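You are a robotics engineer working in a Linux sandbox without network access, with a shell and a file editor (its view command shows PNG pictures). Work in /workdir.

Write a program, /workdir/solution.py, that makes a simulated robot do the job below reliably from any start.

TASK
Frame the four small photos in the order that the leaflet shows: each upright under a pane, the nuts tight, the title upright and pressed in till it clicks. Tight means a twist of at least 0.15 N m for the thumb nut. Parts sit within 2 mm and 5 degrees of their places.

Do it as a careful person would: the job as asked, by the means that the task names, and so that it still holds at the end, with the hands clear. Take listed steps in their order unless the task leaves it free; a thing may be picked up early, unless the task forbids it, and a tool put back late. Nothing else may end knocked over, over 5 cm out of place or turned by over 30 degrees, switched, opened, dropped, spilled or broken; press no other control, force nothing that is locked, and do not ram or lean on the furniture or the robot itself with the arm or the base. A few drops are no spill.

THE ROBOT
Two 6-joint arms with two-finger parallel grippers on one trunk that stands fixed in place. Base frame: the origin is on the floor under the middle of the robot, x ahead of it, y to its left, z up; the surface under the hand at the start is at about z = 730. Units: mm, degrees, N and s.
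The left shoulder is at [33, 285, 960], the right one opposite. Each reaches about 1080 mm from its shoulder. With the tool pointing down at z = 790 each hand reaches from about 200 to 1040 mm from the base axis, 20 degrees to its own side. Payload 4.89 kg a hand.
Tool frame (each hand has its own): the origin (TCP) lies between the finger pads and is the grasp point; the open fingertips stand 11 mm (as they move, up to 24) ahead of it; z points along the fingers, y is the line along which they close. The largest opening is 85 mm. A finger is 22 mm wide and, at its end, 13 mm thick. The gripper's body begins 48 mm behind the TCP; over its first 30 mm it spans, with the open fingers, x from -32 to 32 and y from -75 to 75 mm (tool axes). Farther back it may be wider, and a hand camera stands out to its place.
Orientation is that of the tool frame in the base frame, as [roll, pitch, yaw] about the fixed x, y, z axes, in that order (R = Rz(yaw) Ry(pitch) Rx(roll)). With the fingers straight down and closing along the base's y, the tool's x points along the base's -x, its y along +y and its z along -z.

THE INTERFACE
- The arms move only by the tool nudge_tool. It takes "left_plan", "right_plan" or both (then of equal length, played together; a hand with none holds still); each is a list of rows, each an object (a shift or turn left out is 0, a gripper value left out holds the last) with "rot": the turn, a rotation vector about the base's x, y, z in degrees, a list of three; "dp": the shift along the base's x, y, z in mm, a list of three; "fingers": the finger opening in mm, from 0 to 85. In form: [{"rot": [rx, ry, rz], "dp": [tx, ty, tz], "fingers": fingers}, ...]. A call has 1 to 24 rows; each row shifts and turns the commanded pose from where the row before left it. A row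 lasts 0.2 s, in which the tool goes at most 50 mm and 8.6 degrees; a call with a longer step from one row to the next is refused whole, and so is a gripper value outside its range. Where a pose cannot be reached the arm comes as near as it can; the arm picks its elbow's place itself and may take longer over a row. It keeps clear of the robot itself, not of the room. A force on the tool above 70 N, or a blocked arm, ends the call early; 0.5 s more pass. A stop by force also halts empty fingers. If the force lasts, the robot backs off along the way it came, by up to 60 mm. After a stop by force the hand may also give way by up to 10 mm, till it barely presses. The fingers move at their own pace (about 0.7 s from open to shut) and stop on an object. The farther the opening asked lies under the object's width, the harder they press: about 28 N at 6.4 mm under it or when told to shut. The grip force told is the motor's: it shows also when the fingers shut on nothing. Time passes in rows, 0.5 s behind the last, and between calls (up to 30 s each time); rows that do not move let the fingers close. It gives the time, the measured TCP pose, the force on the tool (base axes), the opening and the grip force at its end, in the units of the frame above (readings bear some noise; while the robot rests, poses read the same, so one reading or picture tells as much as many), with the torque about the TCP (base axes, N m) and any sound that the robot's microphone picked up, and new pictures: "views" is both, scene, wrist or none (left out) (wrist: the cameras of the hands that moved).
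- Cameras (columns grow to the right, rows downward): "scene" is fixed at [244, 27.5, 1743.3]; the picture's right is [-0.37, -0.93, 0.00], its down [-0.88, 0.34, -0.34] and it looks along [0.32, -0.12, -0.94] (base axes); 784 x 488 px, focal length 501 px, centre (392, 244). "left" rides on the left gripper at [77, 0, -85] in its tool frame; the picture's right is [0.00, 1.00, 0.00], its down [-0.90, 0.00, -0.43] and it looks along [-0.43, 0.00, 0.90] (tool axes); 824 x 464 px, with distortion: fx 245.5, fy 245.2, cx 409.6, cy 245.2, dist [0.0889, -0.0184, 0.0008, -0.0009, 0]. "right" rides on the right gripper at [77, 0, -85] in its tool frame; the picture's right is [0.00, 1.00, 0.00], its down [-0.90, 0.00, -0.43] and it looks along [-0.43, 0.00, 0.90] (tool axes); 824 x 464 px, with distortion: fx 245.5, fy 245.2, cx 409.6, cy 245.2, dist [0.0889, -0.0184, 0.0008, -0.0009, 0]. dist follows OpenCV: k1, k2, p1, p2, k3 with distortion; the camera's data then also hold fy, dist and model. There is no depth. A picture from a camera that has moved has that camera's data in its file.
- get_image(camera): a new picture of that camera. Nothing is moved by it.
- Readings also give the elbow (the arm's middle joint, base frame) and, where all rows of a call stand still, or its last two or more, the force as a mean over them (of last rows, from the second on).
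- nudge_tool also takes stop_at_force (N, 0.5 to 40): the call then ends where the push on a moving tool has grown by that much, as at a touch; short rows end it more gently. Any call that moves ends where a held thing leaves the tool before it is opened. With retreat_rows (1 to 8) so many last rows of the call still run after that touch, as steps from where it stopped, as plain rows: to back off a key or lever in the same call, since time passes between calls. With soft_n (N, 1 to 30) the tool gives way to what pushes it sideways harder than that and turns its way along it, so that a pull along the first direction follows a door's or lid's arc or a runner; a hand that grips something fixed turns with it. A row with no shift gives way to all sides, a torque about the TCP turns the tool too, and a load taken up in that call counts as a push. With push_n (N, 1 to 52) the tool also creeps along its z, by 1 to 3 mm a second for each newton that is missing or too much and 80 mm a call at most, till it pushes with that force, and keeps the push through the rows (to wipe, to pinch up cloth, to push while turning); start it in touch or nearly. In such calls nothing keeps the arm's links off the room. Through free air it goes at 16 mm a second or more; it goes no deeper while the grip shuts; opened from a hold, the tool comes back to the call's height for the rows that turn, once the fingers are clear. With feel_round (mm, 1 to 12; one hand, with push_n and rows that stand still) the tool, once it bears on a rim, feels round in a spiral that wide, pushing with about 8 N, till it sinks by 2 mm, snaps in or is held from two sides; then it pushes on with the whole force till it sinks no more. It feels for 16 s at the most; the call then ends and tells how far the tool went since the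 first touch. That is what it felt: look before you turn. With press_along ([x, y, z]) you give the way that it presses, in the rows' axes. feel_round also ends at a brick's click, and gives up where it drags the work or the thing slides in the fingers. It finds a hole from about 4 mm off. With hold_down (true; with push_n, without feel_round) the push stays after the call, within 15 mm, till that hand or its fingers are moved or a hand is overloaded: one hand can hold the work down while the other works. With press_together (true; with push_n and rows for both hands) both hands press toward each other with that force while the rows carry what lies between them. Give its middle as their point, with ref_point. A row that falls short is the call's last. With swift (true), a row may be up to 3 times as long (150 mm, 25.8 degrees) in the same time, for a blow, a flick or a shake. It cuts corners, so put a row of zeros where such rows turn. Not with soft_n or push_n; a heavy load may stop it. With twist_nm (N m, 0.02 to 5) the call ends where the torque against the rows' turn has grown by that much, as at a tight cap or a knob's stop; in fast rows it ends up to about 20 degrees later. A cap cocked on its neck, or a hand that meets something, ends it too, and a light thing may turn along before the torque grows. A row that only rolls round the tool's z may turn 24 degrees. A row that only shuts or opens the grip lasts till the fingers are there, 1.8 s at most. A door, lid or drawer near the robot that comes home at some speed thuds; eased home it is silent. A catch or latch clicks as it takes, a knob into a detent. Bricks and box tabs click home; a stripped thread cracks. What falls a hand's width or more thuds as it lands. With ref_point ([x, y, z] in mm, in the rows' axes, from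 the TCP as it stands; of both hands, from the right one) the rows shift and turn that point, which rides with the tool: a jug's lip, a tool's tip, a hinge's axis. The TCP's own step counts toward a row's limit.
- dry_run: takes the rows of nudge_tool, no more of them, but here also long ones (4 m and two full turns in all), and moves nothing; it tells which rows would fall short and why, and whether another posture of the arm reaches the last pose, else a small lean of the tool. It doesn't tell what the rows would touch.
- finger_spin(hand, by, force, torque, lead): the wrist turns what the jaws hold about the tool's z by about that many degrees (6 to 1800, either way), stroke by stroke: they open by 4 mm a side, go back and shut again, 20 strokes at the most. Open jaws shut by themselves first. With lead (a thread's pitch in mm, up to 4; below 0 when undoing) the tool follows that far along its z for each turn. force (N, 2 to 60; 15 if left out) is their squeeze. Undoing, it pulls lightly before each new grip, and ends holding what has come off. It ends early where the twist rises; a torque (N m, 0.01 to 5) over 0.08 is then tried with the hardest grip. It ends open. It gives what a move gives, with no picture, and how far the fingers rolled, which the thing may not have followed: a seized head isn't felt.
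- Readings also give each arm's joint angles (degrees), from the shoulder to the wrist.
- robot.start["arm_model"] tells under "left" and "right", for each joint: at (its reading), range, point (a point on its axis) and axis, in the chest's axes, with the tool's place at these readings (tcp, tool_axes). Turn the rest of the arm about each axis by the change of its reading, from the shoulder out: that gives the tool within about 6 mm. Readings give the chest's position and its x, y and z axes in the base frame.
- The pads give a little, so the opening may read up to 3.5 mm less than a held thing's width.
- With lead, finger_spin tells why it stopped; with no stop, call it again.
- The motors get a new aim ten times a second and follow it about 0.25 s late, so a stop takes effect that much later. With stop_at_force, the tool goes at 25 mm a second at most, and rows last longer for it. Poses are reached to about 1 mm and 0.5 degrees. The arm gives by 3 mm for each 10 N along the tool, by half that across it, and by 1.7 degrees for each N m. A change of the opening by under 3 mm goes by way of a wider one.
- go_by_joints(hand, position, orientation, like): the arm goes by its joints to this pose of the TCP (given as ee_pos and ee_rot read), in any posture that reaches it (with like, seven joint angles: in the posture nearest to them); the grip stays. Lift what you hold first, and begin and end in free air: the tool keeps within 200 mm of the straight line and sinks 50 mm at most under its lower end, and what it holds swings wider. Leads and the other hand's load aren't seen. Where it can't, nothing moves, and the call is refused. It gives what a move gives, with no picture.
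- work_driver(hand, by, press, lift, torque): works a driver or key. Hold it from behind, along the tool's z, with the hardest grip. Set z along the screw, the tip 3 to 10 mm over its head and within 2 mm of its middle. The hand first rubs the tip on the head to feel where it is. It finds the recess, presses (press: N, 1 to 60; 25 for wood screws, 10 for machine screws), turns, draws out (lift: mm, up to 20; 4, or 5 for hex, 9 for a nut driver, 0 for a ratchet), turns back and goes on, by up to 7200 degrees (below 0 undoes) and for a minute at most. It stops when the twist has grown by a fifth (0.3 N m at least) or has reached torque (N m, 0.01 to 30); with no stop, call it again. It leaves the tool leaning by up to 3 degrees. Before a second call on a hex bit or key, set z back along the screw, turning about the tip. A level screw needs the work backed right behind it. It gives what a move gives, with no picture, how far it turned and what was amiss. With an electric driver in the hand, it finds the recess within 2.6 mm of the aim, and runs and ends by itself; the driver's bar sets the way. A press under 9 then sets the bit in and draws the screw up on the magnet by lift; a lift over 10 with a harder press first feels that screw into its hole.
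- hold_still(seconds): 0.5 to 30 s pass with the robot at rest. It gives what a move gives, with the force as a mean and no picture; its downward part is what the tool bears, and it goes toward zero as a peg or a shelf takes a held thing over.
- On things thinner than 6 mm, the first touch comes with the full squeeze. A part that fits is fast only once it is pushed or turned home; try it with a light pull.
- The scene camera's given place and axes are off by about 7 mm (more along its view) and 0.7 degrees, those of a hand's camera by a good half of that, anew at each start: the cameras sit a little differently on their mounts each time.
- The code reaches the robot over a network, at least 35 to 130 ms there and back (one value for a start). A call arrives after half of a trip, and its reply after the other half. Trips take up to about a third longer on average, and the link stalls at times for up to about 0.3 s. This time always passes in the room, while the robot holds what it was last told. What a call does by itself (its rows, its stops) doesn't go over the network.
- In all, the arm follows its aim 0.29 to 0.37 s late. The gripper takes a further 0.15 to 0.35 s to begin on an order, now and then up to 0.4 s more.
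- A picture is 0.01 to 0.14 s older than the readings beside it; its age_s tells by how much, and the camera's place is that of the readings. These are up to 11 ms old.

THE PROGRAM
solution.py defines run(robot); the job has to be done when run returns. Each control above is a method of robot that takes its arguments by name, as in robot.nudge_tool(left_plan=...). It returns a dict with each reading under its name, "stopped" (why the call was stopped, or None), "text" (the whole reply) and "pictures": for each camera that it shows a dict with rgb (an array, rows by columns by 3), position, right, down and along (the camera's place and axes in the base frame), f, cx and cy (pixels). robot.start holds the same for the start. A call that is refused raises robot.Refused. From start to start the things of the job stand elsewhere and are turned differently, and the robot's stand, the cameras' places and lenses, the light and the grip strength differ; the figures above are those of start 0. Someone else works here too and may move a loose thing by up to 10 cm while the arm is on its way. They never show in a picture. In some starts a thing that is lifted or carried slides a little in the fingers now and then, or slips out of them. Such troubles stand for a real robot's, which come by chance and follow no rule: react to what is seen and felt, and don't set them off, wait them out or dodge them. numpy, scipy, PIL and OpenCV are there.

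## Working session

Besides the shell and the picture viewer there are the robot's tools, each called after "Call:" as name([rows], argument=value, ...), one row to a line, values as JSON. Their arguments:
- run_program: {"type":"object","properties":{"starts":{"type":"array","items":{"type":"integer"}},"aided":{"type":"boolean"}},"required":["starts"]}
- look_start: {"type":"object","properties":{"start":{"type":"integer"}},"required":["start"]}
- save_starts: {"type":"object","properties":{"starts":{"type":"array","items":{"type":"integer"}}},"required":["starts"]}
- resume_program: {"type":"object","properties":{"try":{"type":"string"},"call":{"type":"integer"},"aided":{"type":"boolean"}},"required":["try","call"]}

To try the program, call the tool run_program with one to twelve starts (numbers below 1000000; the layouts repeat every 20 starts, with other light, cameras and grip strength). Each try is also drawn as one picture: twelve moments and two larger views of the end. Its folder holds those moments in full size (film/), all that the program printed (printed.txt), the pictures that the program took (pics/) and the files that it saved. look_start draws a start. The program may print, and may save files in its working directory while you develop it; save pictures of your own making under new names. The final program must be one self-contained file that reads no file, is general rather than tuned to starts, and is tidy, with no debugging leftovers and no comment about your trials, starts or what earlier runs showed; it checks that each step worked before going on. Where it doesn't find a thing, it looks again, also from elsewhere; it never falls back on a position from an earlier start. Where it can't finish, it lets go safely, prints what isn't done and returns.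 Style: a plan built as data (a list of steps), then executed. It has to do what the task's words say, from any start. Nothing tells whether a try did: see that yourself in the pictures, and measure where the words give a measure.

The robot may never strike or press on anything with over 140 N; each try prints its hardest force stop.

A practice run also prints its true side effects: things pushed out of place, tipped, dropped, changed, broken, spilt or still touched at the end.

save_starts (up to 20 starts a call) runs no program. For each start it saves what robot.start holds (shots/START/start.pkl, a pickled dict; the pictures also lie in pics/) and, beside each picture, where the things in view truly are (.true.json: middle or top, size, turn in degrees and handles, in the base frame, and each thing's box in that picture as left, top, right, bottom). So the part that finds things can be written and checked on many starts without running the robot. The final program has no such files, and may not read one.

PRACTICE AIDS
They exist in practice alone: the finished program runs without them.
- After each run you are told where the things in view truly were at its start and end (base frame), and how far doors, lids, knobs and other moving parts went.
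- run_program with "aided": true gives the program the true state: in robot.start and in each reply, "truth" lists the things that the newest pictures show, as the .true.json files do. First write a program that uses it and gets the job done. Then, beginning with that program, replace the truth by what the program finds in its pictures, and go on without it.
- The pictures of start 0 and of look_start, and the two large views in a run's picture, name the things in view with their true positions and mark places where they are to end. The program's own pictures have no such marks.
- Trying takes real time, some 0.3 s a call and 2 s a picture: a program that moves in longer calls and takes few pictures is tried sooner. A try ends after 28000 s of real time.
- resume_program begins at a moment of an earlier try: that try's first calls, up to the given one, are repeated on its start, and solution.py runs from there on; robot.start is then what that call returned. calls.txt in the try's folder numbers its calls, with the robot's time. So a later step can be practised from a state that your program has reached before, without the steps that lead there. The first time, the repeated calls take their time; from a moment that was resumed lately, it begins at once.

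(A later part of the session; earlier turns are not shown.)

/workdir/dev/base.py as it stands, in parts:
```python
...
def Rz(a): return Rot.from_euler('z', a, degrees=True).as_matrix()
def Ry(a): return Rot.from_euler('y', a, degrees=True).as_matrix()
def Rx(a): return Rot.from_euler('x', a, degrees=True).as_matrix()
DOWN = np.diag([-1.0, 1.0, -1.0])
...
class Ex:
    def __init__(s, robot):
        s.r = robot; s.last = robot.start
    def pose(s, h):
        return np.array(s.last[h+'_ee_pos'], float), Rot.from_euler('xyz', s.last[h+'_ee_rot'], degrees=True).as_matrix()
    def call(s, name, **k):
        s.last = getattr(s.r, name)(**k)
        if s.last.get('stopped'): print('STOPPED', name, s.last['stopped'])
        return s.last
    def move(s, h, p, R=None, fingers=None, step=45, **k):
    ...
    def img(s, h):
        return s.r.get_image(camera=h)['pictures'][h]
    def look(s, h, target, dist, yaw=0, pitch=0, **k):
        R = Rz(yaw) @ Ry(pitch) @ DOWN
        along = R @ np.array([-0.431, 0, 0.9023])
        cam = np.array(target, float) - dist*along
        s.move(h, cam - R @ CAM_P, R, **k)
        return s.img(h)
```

View /tmp/a.png

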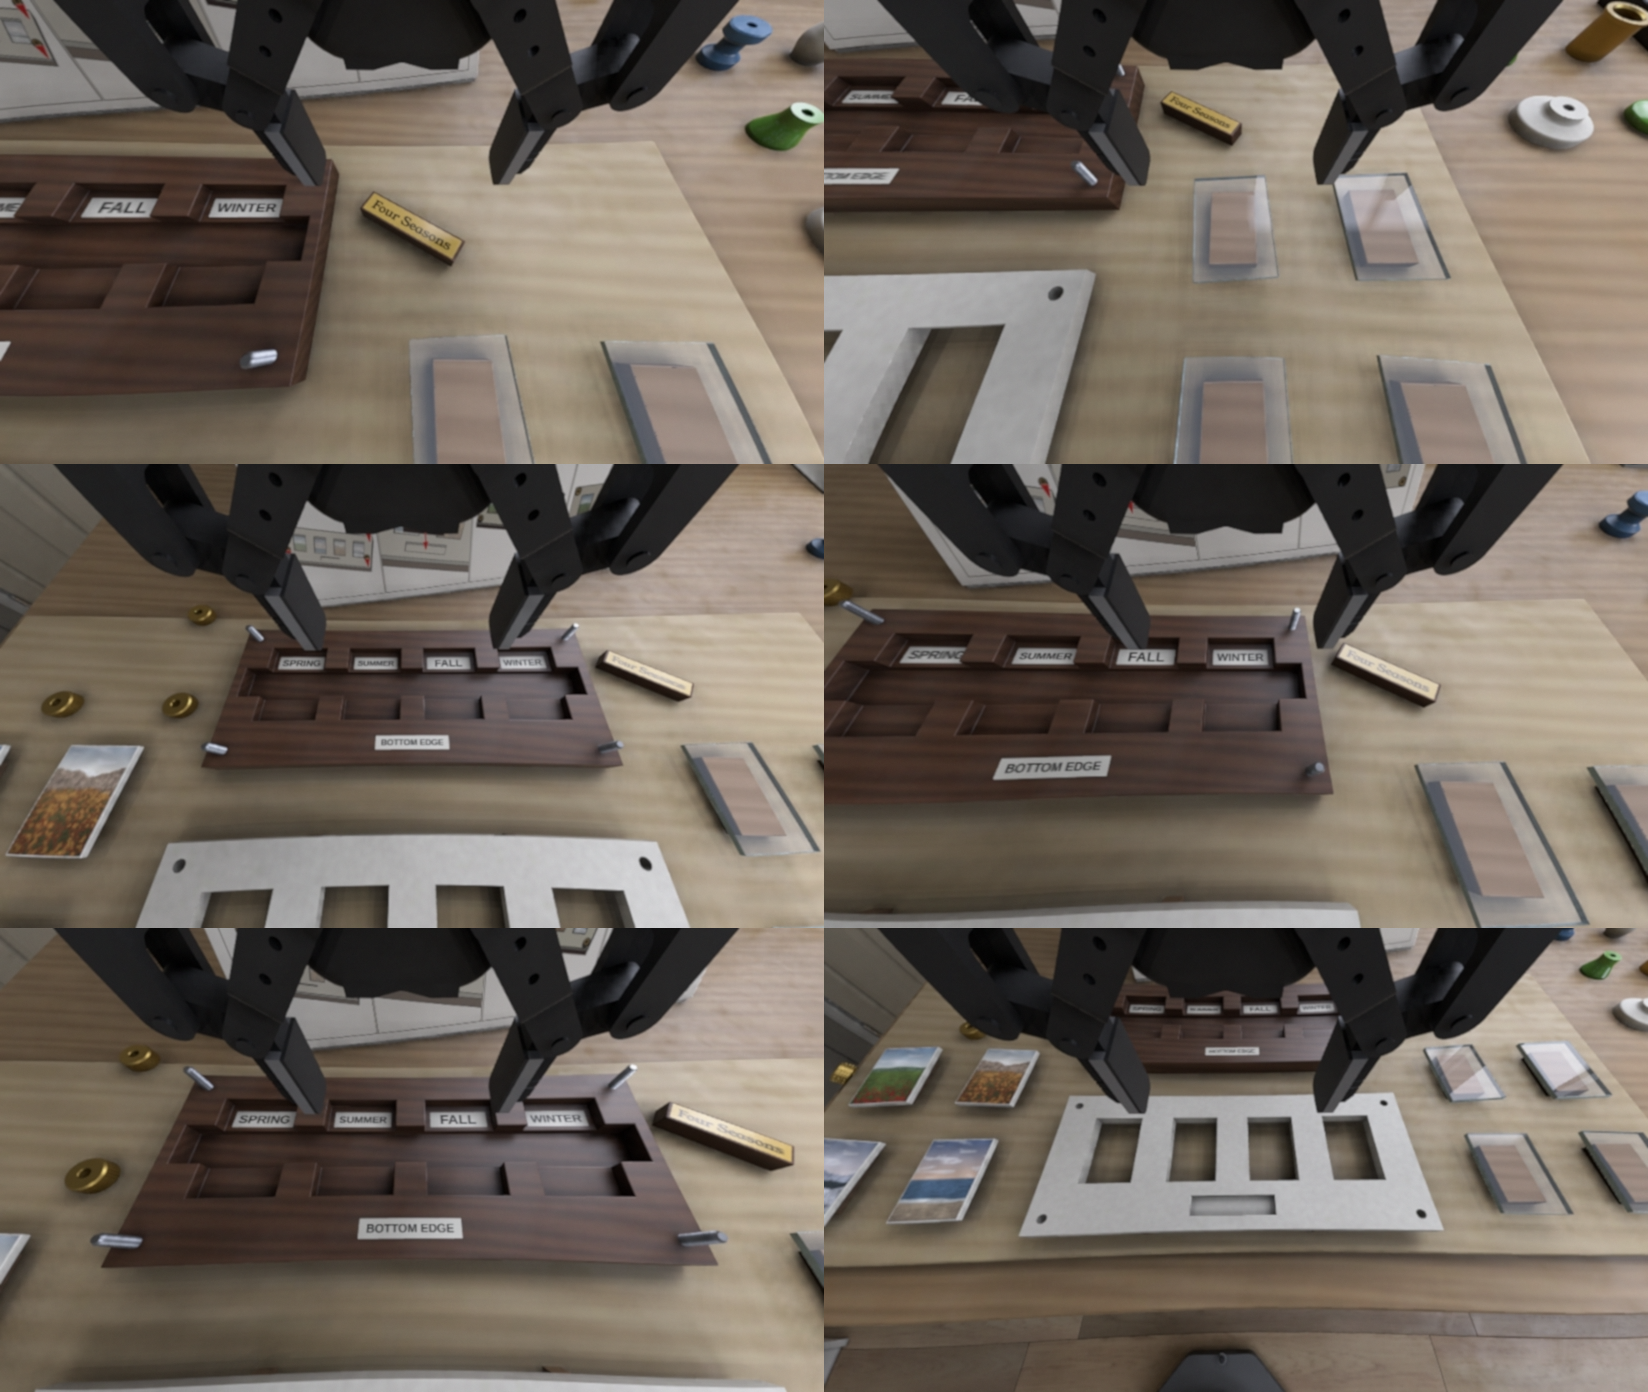

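View /tmp/b.png

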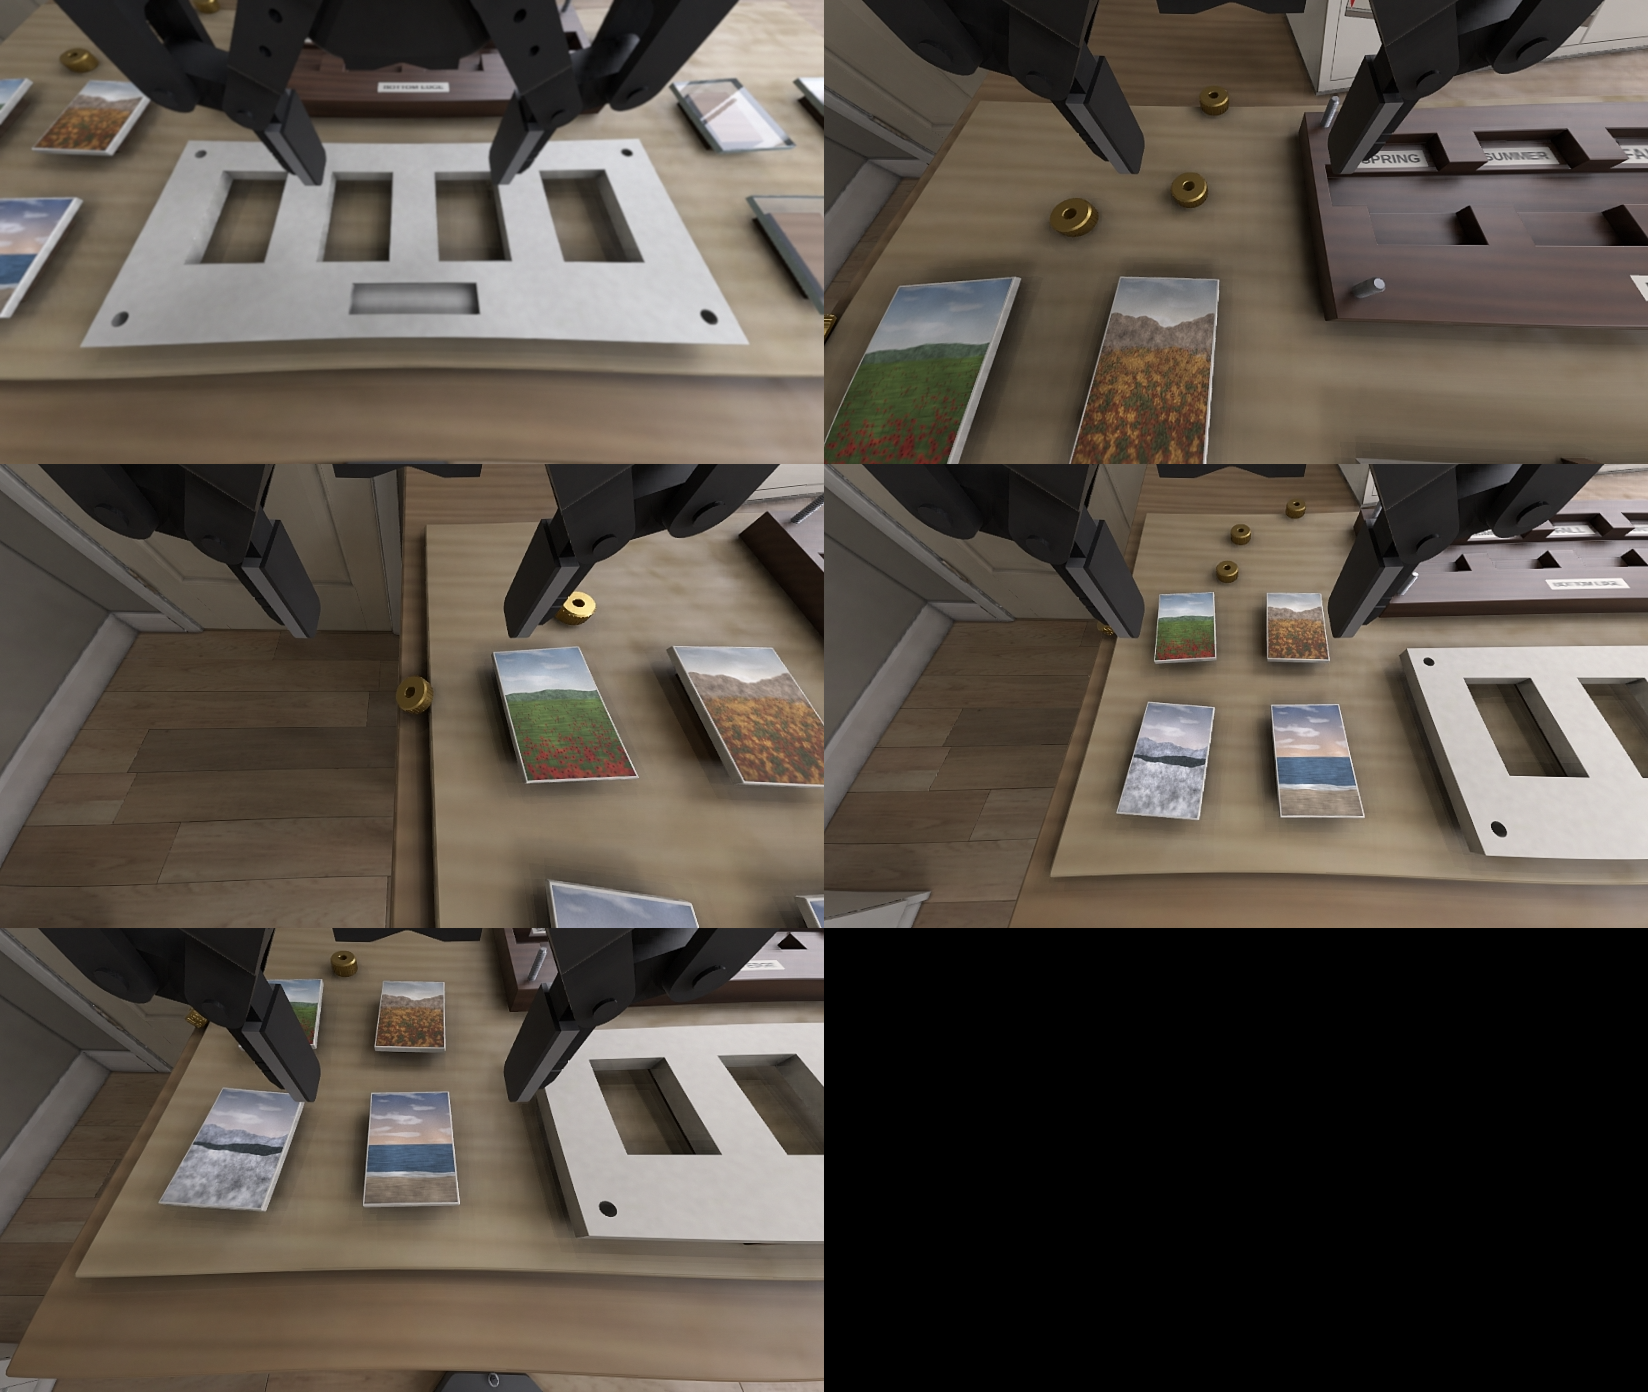

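```bash
cd /workdir && python3 - <<'EOF'
s=open('dev/base.py').read()
s=s.replace("""        return s.r.get_image(camera=h)['pictures'][h]""","""        r = s.r.get_image(camera=h)
        pic = r['pictures'][h]
        s.log.append(dict(h=h, pic=pic, r={k: v for k, v in r.items() if k != 'pictures'}, last={k: v for k, v in s.last.items() if k != 'pictures'}))
        return pic
    def save(s):
        import pickle
        pickle.dump(s.log, open('log.pkl', 'wb'))
    def touch(s, h, dz=-30, f=3, step=2.0):
        n = int(np.ceil(abs(dz)/step))
        r = s.call('nudge_tool', **{h+'_plan': [{'dp': [0, 0, dz/n]}]*n}, stop_at_force=f)
        print('touch', r[h+'_ee_pos'], r[h+'_wrist_force'], r[h+'_width'])
        return r""").replace("s.last = robot.start","s.last = robot.start; s.log = []").replace("def look(s, h, target, dist, yaw=0, pitch=0, **k):","def look(s, h, target, dist, yaw=0, pitch=0, roll=0, **k):").replace("Rz(yaw) @ Ry(pitch) @ DOWN","Rz(yaw) @ Ry(pitch) @ Rx(roll) @ DOWN")
open('dev/base.py','w').write(s)
EOF
cat dev/base.py > solution.py && cat >> solution.py <<'EOF'

def run(robot):
    e = Ex(robot)
    e.move('right', [500, -500, 1050])
    F = [530, -50, 757]; B = [707, -50, 757]
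    for h in ('left', 'right'):
        for yaw, pitch, roll in [(0, 0, 0), (0, 25, 0), (0, -15, 0), (0, 10, 25), (0, 10, -25), (60, 10, 0), (120, 10, 0), (-60, 10, 0), (-120, 10, 0)]:
            e.look(h, F, 210, yaw, pitch, roll)
        e.look(h, F, 210)
        for yaw, pitch, roll in [(0, 0, 0), (0, 20, 0), (0, -25, 0), (-70, 0, 0), (70, 0, 0)]:
            e.look(h, B, 180, yaw, pitch, roll)
        e.move(h, [600, -50, 900], DOWN)
        if h == 'left':
            e.move(h, [500, 500, 1050], DOWN)
    h = 'right'
    e.move(h, [745, -385, 800], DOWN)
    for w in (85, 70, 60, 50, 40, 28, 20, 10, 0):
        e.move(h, [745, -385, 772], DOWN, fingers=w)
        e.call('hold_still', seconds=1)
        e.touch(h)
        print(e.last['text'])
        e.call('hold_still', seconds=0.5)
        print(w, e.last[h+'_ee_pos'], e.last[h+'_wrist_force'], e.last[h+'_width'])
        e.move(h, [745, -385, 772], DOWN)
        e.img(h)
    for p in ([715, -85], [715, -50], [715, -120], [660, -120], [738, -85], [690, -85]):
        e.move(h, [*e.pose(h)[0][:2], 810], DOWN)
        e.move(h, [*p, 810], DOWN)
        e.move(h, [*p, 790], DOWN)
        e.touch(h, -30)
        e.call('hold_still', seconds=0.5)
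        print(p, e.last[h+'_ee_pos'], e.last[h+'_wrist_force'], e.last[h+'_width'])
    e.move(h, [*e.pose(h)[0][:2], 850], DOWN)
    e.save()
EOF
```

```text
(no output)
```

Call:
run_program(starts=[0], aided=true)

```text
start 0: the program ran to its end; ended at 202 s after 150 calls; force stops 0; side effects: none; picture: runs/003_start0/film.png
truly, at the start (base frame, mm): pocketed back board middle [707.0, -50.0, 757.0], turned -90.0 degrees; small poppy photo middle [625.0, 285.0, 751.0], turned -86.0 degrees; acrylic pane middle [515.0, -385.0, 751.0], turned -93.0 degrees; small beach photo middle [515.0, 190.0, 751.0], turned -89.0 degrees; acrylic pane middle [515.0, -290.0, 751.0], turned -91.0 degrees; small autumn photo middle [625.0, 190.0, 751.0], turned -92.0 degrees; acrylic pane middle [625.0, -385.0, 751.0], turned -89.0 degrees; small snow photo middle [515.0, 285.0, 751.0], turned -95.0 degrees; acrylic pane middle [625.0, -290.0, 751.0], turned -87.0 degrees; four-window front middle [530.0, -50.0, 754.0], turned -90.0 degrees; thumb nut middle [697.0, 156.0, 744.0], turned -71.0 degrees; thumb nut middle [637.0, 359.0, 739.0], turned -11.0 degrees; thumb nut middle [799.0, 173.0, 744.0], turned 41.0 degrees; thumb nut middle [699.0, 251.0, 744.0], turned 45.0 degrees; title plate middle [725.0, -264.0, 745.0], turned -122.0 degrees; seasons frame parts board middle [625.0, -50.0, 739.0], turned -90.0 degrees
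truly, at the end (base frame, mm): pocketed back board middle [707.0, -50.0, 757.0], turned -90.0 degrees; small poppy photo middle [625.0, 285.0, 751.0], turned -86.0 degrees; acrylic pane middle [515.0, -385.0, 751.0], turned -93.0 degrees; small beach photo middle [515.0, 190.0, 751.0], turned -89.0 degrees; acrylic pane middle [515.0, -290.0, 751.0], turned -91.0 degrees; small autumn photo middle [625.0, 190.0, 751.0], turned -92.0 degrees; acrylic pane middle [625.0, -385.0, 751.0], turned -89.0 degrees; small snow photo middle [515.0, 285.0, 751.0], turned -95.0 degrees; acrylic pane middle [625.0, -290.0, 751.0], turned -87.0 degrees; four-window front middle [530.0, -50.0, 754.0], turned -90.0 degrees; thumb nut middle [697.0, 156.0, 744.0], turned -71.0 degrees; thumb nut middle [637.0, 359.0, 739.0], turned -11.0 degrees; thumb nut middle [799.0, 173.0, 744.0], turned 41.0 degrees; thumb nut middle [699.0, 251.0, 744.0], turned 45.0 degrees; title plate middle [725.0, -264.0, 745.0], turned -122.0 degrees; seasons frame parts board middle [625.0, -50.0, 739.0], turned -90.0 degrees
h: 85.3
left_finger_force: 0.1
left_joint angles: [-27.8, -7.8, 0.0, 110.9, 103.2, 89.9, -27.7]
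left_elbow: [10.7, 386.1, 1380.9]
right_ee_pos: [744.8, -384.7, 763.1]
right_ee_rot: [-179.7, 0.1, 179.8]
right_wrist_force: [0.6, 0.6, 0.8]
right_moment: [0.0, 0.04, 0.0]
right_width: 0.2
right_finger_force: 20.4
right_joint angles: [-8.2, 42.5, 0.0, 90.8, 133.4, 90.3, -8.0]
right_elbow: [345.4, -453.6, 1273.1]
right joints allow a turn about the tool's z of: [180.0, -160.0]
chest position: [-0.0, 0.3, 960.0]
chest axes: [[1.0, 0.0, 0.0], [0.0, 1.0, 0.0], [0.0, 0.0, 1.0]]
stopped in row 7 (right hand): the force on the tool changed by as much as was asked; the commanded pose now lies on the row's line, as far along as the tool got
0 [744.8, -384.7, 763.1] [0.1, 0.1, -0.2] 0.2
STOPPED nudge_tool stopped in row 14 (right hand): the force on the tool changed by as much as was asked; the commanded pose now lies on the row's line, as far along as the tool got
touch [716.2, -86.5, 767.9] [0.5, -0.8, 0.7] 0.2
[715, -85] [716.3, -87.4, 767.8] [0.3, 0.8, -0.3] 0.2
STOPPED nudge_tool stopped in row 13 (right hand): the force on the tool changed by as much as was asked; the commanded pose now lies on the row's line, as far along as the tool got
touch [716.0, -48.6, 767.7] [0.2, -0.1, 0.0] 0.2
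[715, -50] [715.6, -49.6, 767.7] [0.0, -0.3, 0.1] 0.2
STOPPED nudge_tool stopped in row 14 (right hand): the force on the tool changed by as much as was asked; the commanded pose now lies on the row's line, as far along as the tool got
touch [715.3, -120.9, 767.9] [-0.3, 0.4, -0.3] 0.2
[715, -120] [716.0, -122.0, 767.7] [-0.4, -0.6, 0.2] 0.2
STOPPED nudge_tool stopped in row 7 (right hand): the force on the tool changed by as much as was asked; the commanded pose now lies on the row's line, as far along as the tool got
touch [661.7, -121.5, 780.9] [0.2, 0.4, 1.5] 0.2
[660, -120] [661.7, -121.4, 780.9] [-0.6, 0.2, -0.5] 0.2
STOPPED nudge_tool stopped in row 12 (right hand): the force on the tool changed by as much as was asked; the commanded pose now lies on the row's line, as far along as the tool got
touch [736.5, -84.3, 772.4] [-0.3, 0.1, 0.6] 0.2
[738, -85] [735.4, -84.8, 772.4] [-0.8, -0.2, -0.3] 0.2
STOPPED nudge_tool stopped in row 7 (right hand): the force on the tool changed by as much as was asked; the commanded pose now lies on the row's line, as far along as the tool got
touch [688.2, -87.1, 780.0] [1.4, -0.6, -0.4] 0.2
[690, -85] [688.2, -87.1, 780.0] [0.6, 0.0, 0.2] 0.2
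```

```bash
cd /workdir; d=$(ls -d runs/* | tail -1); ls $d; grep -vE "^(left_|chest|right_(joint|elbow|finger|moment|ee|wrist|width))" $d/printed.txt | head -120
```

```text
calls.txt
film
film.png
log.pkl
pics
printed.txt
solution.py
STOPPED nudge_tool stopped in row 13 (right hand): the force on the tool changed by as much as was asked; the commanded pose now lies on the row's line, as far along as the tool got
touch [747.4, -384.1, 749.9] [0.2, 0.5, 1.3] 85.3
t: 94.6
right joints allow a turn about the tool's z of: [180.0, -160.0]
stopped in row 13 (right hand): the force on the tool changed by as much as was asked; the commanded pose now lies on the row's line, as far along as the tool got
85 [747.4, -384.1, 750.0] [0.5, 0.0, -0.3] 85.3
STOPPED nudge_tool stopped in row 11 (right hand): the force on the tool changed by as much as was asked; the commanded pose now lies on the row's line, as far along as the tool got
touch [745.4, -383.6, 755.3] [-0.2, -0.1, 1.2] 70.4
t: 102.8
right joints allow a turn about the tool's z of: [180.0, -160.0]
stopped in row 11 (right hand): the force on the tool changed by as much as was asked; the commanded pose now lies on the row's line, as far along as the tool got
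70 [745.4, -383.6, 755.4] [-1.1, -0.2, -0.5] 70.4
STOPPED nudge_tool stopped in row 9 (right hand): the force on the tool changed by as much as was asked; the commanded pose now lies on the row's line, as far along as the tool got
touch [744.5, -384.4, 757.9] [0.2, 0.4, 1.4] 60.4
t: 110.7
right joints allow a turn about the tool's z of: [180.0, -160.0]
stopped in row 9 (right hand): the force on the tool changed by as much as was asked; the commanded pose now lies on the row's line, as far along as the tool got
60 [744.5, -384.4, 757.9] [0.6, 0.7, 0.3] 60.4
STOPPED nudge_tool stopped in row 8 (right hand): the force on the tool changed by as much as was asked; the commanded pose now lies on the row's line, as far along as the tool got
touch [745.0, -385.4, 759.9] [-0.6, 0.7, 0.6] 50.3
t: 118.2
right joints allow a turn about the tool's z of: [180.0, -160.0]
stopped in row 8 (right hand): the force on the tool changed by as much as was asked; the commanded pose now lies on the row's line, as far along as the tool got
50 [745.0, -385.4, 759.9] [-0.3, 0.0, 0.7] 50.3
STOPPED nudge_tool stopped in row 7 (right hand): the force on the tool changed by as much as was asked; the commanded pose now lies on the row's line, as far along as the tool got
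touch [746.6, -385.6, 761.2] [0.0, 0.5, 0.2] 40.2
t: 125.7
right joints allow a turn about the tool's z of: [180.0, -160.0]
stopped in row 7 (right hand): the force on the tool changed by as much as was asked; the commanded pose now lies on the row's line, as far along as the tool got
40 [746.6, -385.6, 761.3] [0.9, -0.3, 0.0] 40.2
STOPPED nudge_tool stopped in row 7 (right hand): the force on the tool changed by as much as was asked; the commanded pose now lies on the row's line, as far along as the tool got
touch [745.3, -384.3, 762.5] [0.3, -0.6, 0.3] 28.3
t: 133.3
right joints allow a turn about the tool's z of: [180.0, -160.0]
stopped in row 7 (right hand): the force on the tool changed by as much as was asked; the commanded pose now lies on the row's line, as far along as the tool got
28 [745.9, -384.8, 762.6] [-0.4, 0.6, 0.5] 28.3
STOPPED nudge_tool stopped in row 8 (right hand): the force on the tool changed by as much as was asked; the commanded pose now lies on the row's line, as far along as the tool got
touch [745.3, -385.3, 763.2] [0.2, 0.2, 0.9] 20.3
t: 140.9
right joints allow a turn about the tool's z of: [180.0, -160.0]
stopped in row 8 (right hand): the force on the tool changed by as much as was asked; the commanded pose now lies on the row's line, as far along as the tool got
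20 [745.6, -384.4, 763.2] [0.5, 0.5, 0.5] 20.3
STOPPED nudge_tool stopped in row 7 (right hand): the force on the tool changed by as much as was asked; the commanded pose now lies on the row's line, as far along as the tool got
touch [745.1, -384.8, 763.1] [-0.2, 0.4, 0.9] 10.7
t: 148.4
right joints allow a turn about the tool's z of: [180.0, -160.0]
stopped in row 7 (right hand): the force on the tool changed by as much as was asked; the commanded pose now lies on the row's line, as far along as the tool got
10 [745.1, -384.8, 763.1] [0.2, -0.4, -0.3] 10.7
STOPPED nudge_tool stopped in row 7 (right hand): the force on the tool changed by as much as was asked; the commanded pose now lies on the row's line, as far along as the tool got
touch [744.8, -384.7, 763.1] [0.6, 0.6, 0.8] 0.2
t: 155.8
right joints allow a turn about the tool's z of: [180.0, -160.0]
stopped in row 7 (right hand): the force on the tool changed by as much as was asked; the commanded pose now lies on the row's line, as far along as the tool got
0 [744.8, -384.7, 763.1] [0.1, 0.1, -0.2] 0.2
STOPPED nudge_tool stopped in row 14 (right hand): the force on the tool changed by as much as was asked; the commanded pose now lies on the row's line, as far along as the tool got
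touch [716.2, -86.5, 767.9] [0.5, -0.8, 0.7] 0.2
[715, -85] [716.3, -87.4, 767.8] [0.3, 0.8, -0.3] 0.2
STOPPED nudge_tool stopped in row 13 (right hand): the force on the tool changed by as much as was asked; the commanded pose now lies on the row's line, as far along as the tool got
touch [716.0, -48.6, 767.7] [0.2, -0.1, 0.0] 0.2
[715, -50] [715.6, -49.6, 767.7] [0.0, -0.3, 0.1] 0.2
STOPPED nudge_tool stopped in row 14 (right hand): the force on the tool changed by as much as was asked; the commanded pose now lies on the row's line, as far along as the tool got
touch [715.3, -120.9, 767.9] [-0.3, 0.4, -0.3] 0.2
[715, -120] [716.0, -122.0, 767.7] [-0.4, -0.6, 0.2] 0.2
STOPPED nudge_tool stopped in row 7 (right hand): the force on the tool changed by as much as was asked; the commanded pose now lies on the row's line, as far along as the tool got
touch [661.7, -121.5, 780.9] [0.2, 0.4, 1.5] 0.2
[660, -120] [661.7, -121.4, 780.9] [-0.6, 0.2, -0.5] 0.2
STOPPED nudge_tool stopped in row 12 (right hand): the force on the tool changed by as much as was asked; the commanded pose now lies on the row's line, as far along as the tool got
touch [736.5, -84.3, 772.4] [-0.3, 0.1, 0.6] 0.2
[738, -85] [735.4, -84.8, 772.4] [-0.8, -0.2, -0.3] 0.2
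STOPPED nudge_tool stopped in row 7 (right hand): the force on the tool changed by as much as was asked; the commanded pose now lies on the row's line, as far along as the tool got
touch [688.2, -87.1, 780.0] [1.4, -0.6, -0.4] 0.2
[690, -85] [688.2, -87.1, 780.0] [0.6, 0.0, 0.2] 0.2
```

```bash
cd /workdir; cat > dev/l1.py <<'EOF'
import pickle,numpy as np
from scipy.spatial.transform import Rotation as Rot
np.set_printoptions(precision=2,suppress=True,linewidth=200)
L=pickle.load(open('runs/003_start0/log.pkl','rb'))
print(L[0]['r'].keys())
for i,l in enumerate(L):
    h=l['h'];r=l['r'];p=l['pic']
    P=np.array(r[h+'_ee_pos']);R=Rot.from_euler('xyz',r[h+'_ee_rot'],degrees=True).as_matrix()
    C=np.array([p['right'],p['down'],p['along']]).T
    print(i,h,P,r[h+'_ee_rot'],np.array(l['last'][h+'_ee_pos'])-P,R.T@(p['position']-P),Rot.from_matrix(R.T@C).as_euler('zyx',degrees=True),p['age_s'])
EOF
python3 dev/l1.py; head -30 runs/003_start0/printed.txt
```

```text
dict_keys(['stopped', 'text', 'taken', 'truth'])
STOPPED nudge_tool stopped in row 13 (right hand): the force on the tool changed by as much as was asked; the commanded pose now lies on the row's line, as far along as the tool got
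touch [747.4, -384.1, 749.9] [0.2, 0.5, 1.3] 85.3
t: 94.6
left_ee_pos: [498.5, 498.9, 1051.0]
left_ee_rot: [180.0, 0.2, -179.9]
left_wrist_force: [0.1, -0.6, -0.9]
left_moment: [0.0, 0.02, -0.01]
left_width: 85.3
left_finger_force: 0.1
left_joint angles: [-27.8, -7.8, 0.0, 110.9, 103.2, 89.9, -27.7]
left_elbow: [10.7, 386.1, 1380.9]
right_ee_pos: [747.4, -384.1, 749.9]
right_ee_rot: [179.9, -0.1, -179.7]
right_wrist_force: [0.2, 0.5, 1.3]
right_moment: [-0.03, -0.03, -0.01]
right_width: 85.3
right_finger_force: 0.4
right_joint angles: [-8.3, 43.9, 0.0, 90.4, 134.2, 89.9, -8.6]
right_elbow: [355.8, -458.7, 1267.1]
right joints allow a turn about the tool's z of: [180.0, -160.0]
chest position: [-0.0, 0.3, 960.0]
chest axes: [[1.0, 0.0, 0.0], [0.0, 1.0, 0.0], [0.0, 0.0, 1.0]]
stopped in row 13 (right hand): the force on the tool changed by as much as was asked; the commanded pose now lies on the row's line, as far along as the tool got
85 [747.4, -384.1, 750.0] [0.5, 0.0, -0.3] 85.3
STOPPED nudge_tool stopped in row 11 (right hand): the force on the tool changed by as much as was asked; the commanded pose now lies on the row's line, as far along as the tool got
touch [745.4, -383.6, 755.3] [-0.2, -0.1, 1.2] 70.4
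t: 102.8
left_ee_pos: [498.5, 498.9, 1051.0]
left_ee_rot: [180.0, 0.2, -179.9]
left_wrist_force: [-0.2, -0.4, -0.3]Traceback (most recent call last):
  File "/workdir/dev/l1.py", line 8, in <module>
    P=np.array(r[h+'_ee_pos']);R=Rot.from_euler('xyz',r[h+'_ee_rot'],degrees=True).as_matrix()
               ~^^^^^^^^^^^^^
KeyError: 'left_ee_pos'
```

```bash
cd /workdir; sed -i "s/r=l\['r'\]/r=l['last']/" dev/l1.py; sed -i "s/^print(L\[0\].*/print(L[0]['r']['text'], L[0]['r']['taken'], L[0]['r']['truth'][:2], L[0]['last'].keys())/" dev/l1.py; python3 dev/l1.py
```

```text
taken  [{'name': 'pocketed back board', 'centre': [707.0, -50.0, 757.0], 'size': [320.0, 130.0, 37.0], 'yaw': -90.0, 'tilt': 0, 'foot_top_z': [739.0, 776.0]}, {'name': 'small poppy photo', 'centre': [625.0, 285.0, 751.0], 'size': [50.0, 72.0, 4.0], 'yaw': -86.0, 'tilt': 0, 'foot_top_z': [749.0, 753.0]}] dict_keys(['stopped', 'text', 't', 'left_ee_pos', 'left_ee_rot', 'left_wrist_force', 'left_moment', 'left_width', 'left_finger_force', 'left_joint angles', 'left_elbow', 'right_ee_pos', 'right_ee_rot', 'right_wrist_force', 'right_moment', 'right_width', 'right_finger_force', 'right_joint angles', 'right_elbow', "left joints allow a turn about the tool's z of", 'chest position', 'chest axes', 'truth'])
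0 left [518.4 -49.1 862.9] [179.8, 0.0, 180.0] [0. 0. 0.] [ 77.4    0.59 -84.  ] [ 89.95 -25.52   0.2 ] 0.019
1 left [560.  -49.8 856.6] [-179.8, -25.0, 179.8] [0. 0. 0.] [ 76.72   1.09 -84.06] [ 90.02 -25.5    0.13] 0.043
2 left [489.8 -48.2 852.7] [-179.9, 15.0, -179.8] [0. 0. 0.] [ 76.58   0.59 -85.12] [ 89.98 -25.48   0.09] 0.047
3 left [534.6 -95.5 853.9] [155.0, -10.2, -179.9] [0. 0. 0.] [ 77.41   0.39 -84.11] [ 89.96 -25.47   0.09] 0.037
4 left [531.3  -7.3 853.1] [-155.0, -9.7, -179.9] [0. 0. 0.] [ 76.5    1.34 -84.93] [ 89.99 -25.39   0.24] 0.028
5 left [533.2 -45.3 862.4] [-179.9, -10.1, -120.1] [0. 0. 0.] [ 76.89   0.89 -84.83] [ 90.09 -25.43   0.17] 0.038
6 left [527.5 -46.6 862.1] [179.7, -10.1, -59.7] [0. 0. 0.] [ 76.06   0.55 -84.57] [ 90.05 -25.4    0.04] 0.026
7 left [529.8 -44.9 861.3] [179.5, -10.0, -37.2] [0. 0. 0.] [ 76.13   0.07 -84.77] [ 89.97 -25.37  -0.01] 0.049
8 left [530.1 -44.  861.4] [179.5, -10.0, -37.3] [0. 0. 0.] [ 76.11  -0.03 -84.67] [ 89.89 -25.37  -0.03] 0.05
9 left [516.3 -50.8 861.6] [-179.8, -0.1, -179.8] [0. 0. 0.] [ 77.25   0.27 -84.37] [ 89.95 -25.58   0.04] 0.021
10 left [704.5 -47.8 835.1] [179.7, 0.1, 179.8] [0. 0. 0.] [ 77.55   0.77 -84.33] [ 89.97 -25.63   0.11] 0.031
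11 left [732.8 -50.9 829.9] [-179.9, -19.9, -179.8] [0. 0. 0.] [ 77.32   0.61 -84.64] [ 90.03 -25.48   0.13] 0.031
12 left [676.1 -49.8 825.8] [-179.8, 24.8, 179.9] [0. 0. 0.] [ 77.34   0.12 -85.09] [ 89.93 -25.6   -0.01] 0.052
13 left [706.8 -50.5 835.3] [-180.0, 0.2, 109.9] [0. 0. 0.] [ 77.42  -0.8  -84.27] [ 89.87 -25.54  -0.13] 0.019
14 left [706.2 -50.1 833.6] [179.7, -0.1, -109.8] [0. 0. 0.] [ 76.86   0.67 -84.56] [ 89.91 -25.4    0.07] 0.02
15 right [512.5 -48.9 864. ] [-179.9, 0.0, -180.0] [0. 0. 0.] [ 77.2    0.45 -83.8 ] [ 89.95 -25.55  -0.  ] 0.037
16 right [563.  -52.2 857.2] [-179.8, -24.9, 180.0] [0. 0. 0.] [ 76.17   0.91 -83.82] [ 89.97 -25.5    0.11] 0.051
17 right [490.1 -50.4 853.2] [179.5, 14.8, -179.9] [0. 0. 0.] [ 77.32   0.8  -83.93] [ 89.93 -25.56   0.07] 0.028
18 right [533.6 -94.3 851.1] [155.2, -10.0, 179.9] [0. 0. 0.] [ 76.92   0.23 -83.72] [ 89.94 -25.46   0.03] 0.028
19 right [532.   -5.4 853.2] [-154.9, -9.8, 179.9] [0. 0. 0.] [ 76.89   0.88 -84.14] [ 89.95 -25.5    0.08] 0.019
20 right [532.8 -46.6 863.7] [-179.9, -9.9, -119.8] [0. 0. 0.] [ 76.53   0.53 -83.69] [ 90.02 -25.39   0.1 ] 0.033
21 right [526.9 -45.8 861.8] [179.7, -10.2, -60.3] [0. 0. 0.] [ 76.06   0.01 -83.96] [ 89.96 -25.38   0.02] 0.02
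22 right [534.9 -55.6 861.2] [-179.7, -10.1, 120.0] [0. 0. 0.] [ 77.48  -0.1  -83.81] [ 89.94 -25.61  -0.02] 0.045
23 right [527.3 -53.  860.7] [179.9, -9.9, 60.0] [0. 0. 0.] [ 77.11  -0.77 -83.59] [ 89.93 -25.54  -0.12] 0.048
24 right [516.2 -49.3 862.8] [179.8, -0.2, -179.9] [0. 0. 0.] [ 77.09   0.73 -83.63] [ 89.96 -25.55   0.12] 0.039
25 right [708.1 -53.8 831. ] [-179.8, -0.2, 180.0] [0. 0. 0.] [ 77.59   0.41 -83.33] [ 89.92 -25.64   0.02] 0.043
26 right [731.4 -47.7 831.9] [179.9, -19.7, -179.9] [0. 0. 0.] [ 76.49   0.62 -83.4 ] [ 89.95 -25.5    0.09] 0.043
27 right [672.8 -50.1 827.8] [-179.9, 24.8, -179.8] [0. 0. 0.] [ 77.31   0.92 -84.19] [ 89.93 -25.52   0.  ] 0.034
28 right [707.5 -48.4 834.8] [179.9, 0.0, 109.8] [0. 0. 0.] [ 77.28  -0.2  -83.6 ] [ 89.95 -25.64  -0.05] 0.048
29 right [706.5 -49.9 835.6] [-179.9, 0.1, -109.9] [0. 0. 0.] [ 76.27   0.59 -83.93] [ 89.99 -25.43   0.08] 0.049
30 right [ 745.1 -385.9  771.6] [180.0, 0.4, 179.8] [0. 0. 0.] [ 77.12   1.03 -84.14] [ 89.97 -25.55   0.09] 0.052
31 right [ 744.5 -385.6  771.9] [179.8, 0.0, -179.7] [0. 0. 0.] [ 77.    1.  -84.1] [ 89.98 -25.53   0.1 ] 0.04
32 right [ 744.3 -385.1  772.5] [-179.7, -0.1, -179.8] [0. 0. 0.] [ 77.04   0.43 -83.67] [ 89.96 -25.56   0.03] 0.042
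33 right [ 745.1 -384.4  772.5] [179.9, 0.1, 179.8] [0. 0. 0.] [ 76.96   0.78 -83.93] [ 89.97 -25.52   0.06] 0.03
34 right [ 743.9 -385.   772.2] [-179.6, -0.1, -179.7] [0. 0. 0.] [ 77.14   0.82 -83.77] [ 89.96 -25.53   0.03] 0.035
35 right [ 744.4 -385.1  771. ] [179.9, 0.1, -179.9] [0. 0. 0.] [ 77.05   0.58 -84.13] [ 89.89 -25.5    0.02] 0.04
36 right [ 745.  -385.1  770.6] [-179.9, -0.4, 179.8] [0. 0. 0.] [ 77.09   0.69 -83.67] [ 89.98 -25.6    0.12] 0.052
37 right [ 744.3 -385.6  771.4] [179.8, 0.3, -179.7] [0. 0. 0.] [ 77.16   0.7  -83.9 ] [ 90.01 -25.52   0.12] 0.05
38 right [ 745.2 -385.8  772.2] [179.6, -0.2, 179.8] [0. 0. 0.] [ 77.09   1.01 -83.43] [ 90.   -25.57   0.13] 0.025
```

```bash
cd /workdir; cat > dev/geo.py <<'EOF'
import pickle,numpy as np,cv2
from scipy.spatial.transform import Rotation as Rot
np.set_printoptions(precision=2,suppress=True,linewidth=200)
def campose(p):
    C=np.array([p['right'],p['down'],p['along']],float).T
    u,_,vt=np.linalg.svd(C)
    return u@vt,np.array(p['position'],float)
def proj(p,C,c,X):
    q=(X-c)@C
    x=q[...,0]/q[...,2];y=q[...,1]/q[...,2]
    if 'dist' in p:
        k1,k2,p1,p2,k3=p['dist'];r2=x*x+y*y;f=1+k1*r2+k2*r2*r2
        x,y=x*f+2*p1*x*y+p2*(r2+2*x*x),y*f+p1*(r2+2*y*y)+2*p2*x*y
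    return np.stack([p['f']*x+p['cx'],p.get('fy',p['f'])*y+p['cy']],-1)
def ortho(p,C,c,ctr,z,hx,hy,s):
    # up = +x, right = -y
    xs=ctr[0]+hx-(np.arange(int(2*hx*s))+.5)/s; ys=ctr[1]+hy-(np.arange(int(2*hy*s))+.5)/s
    X=np.stack([*np.meshgrid(xs,ys,indexing='ij'),np.full((len(xs),len(ys)),z)],-1)
    uv=proj(p,C,c,X).astype(np.float32)
    return cv2.remap(np.ascontiguousarray(p['rgb']),uv[...,0],uv[...,1],cv2.INTER_CUBIC)
def save(n,im): cv2.imwrite(n,np.ascontiguousarray(im[...,::-1]) if im.ndim==3 else im)
EOF
cat > dev/l2.py <<'EOF'
from geo import *
L=pickle.load(open('../runs/003_start0/log.pkl','rb'))
ims=[ortho(L[i]['pic'],*campose(L[i]['pic']),[530,-50],759,75,175,4) for i in (1,)]+[ortho(L[i]['pic'],*campose(L[i]['pic']),[707,-50],757,75,175,4) for i in (11,)]
save('/tmp/a.png',np.vstack(ims))
EOF
cd dev; python3 l2.py
```

```text
(no output)
```

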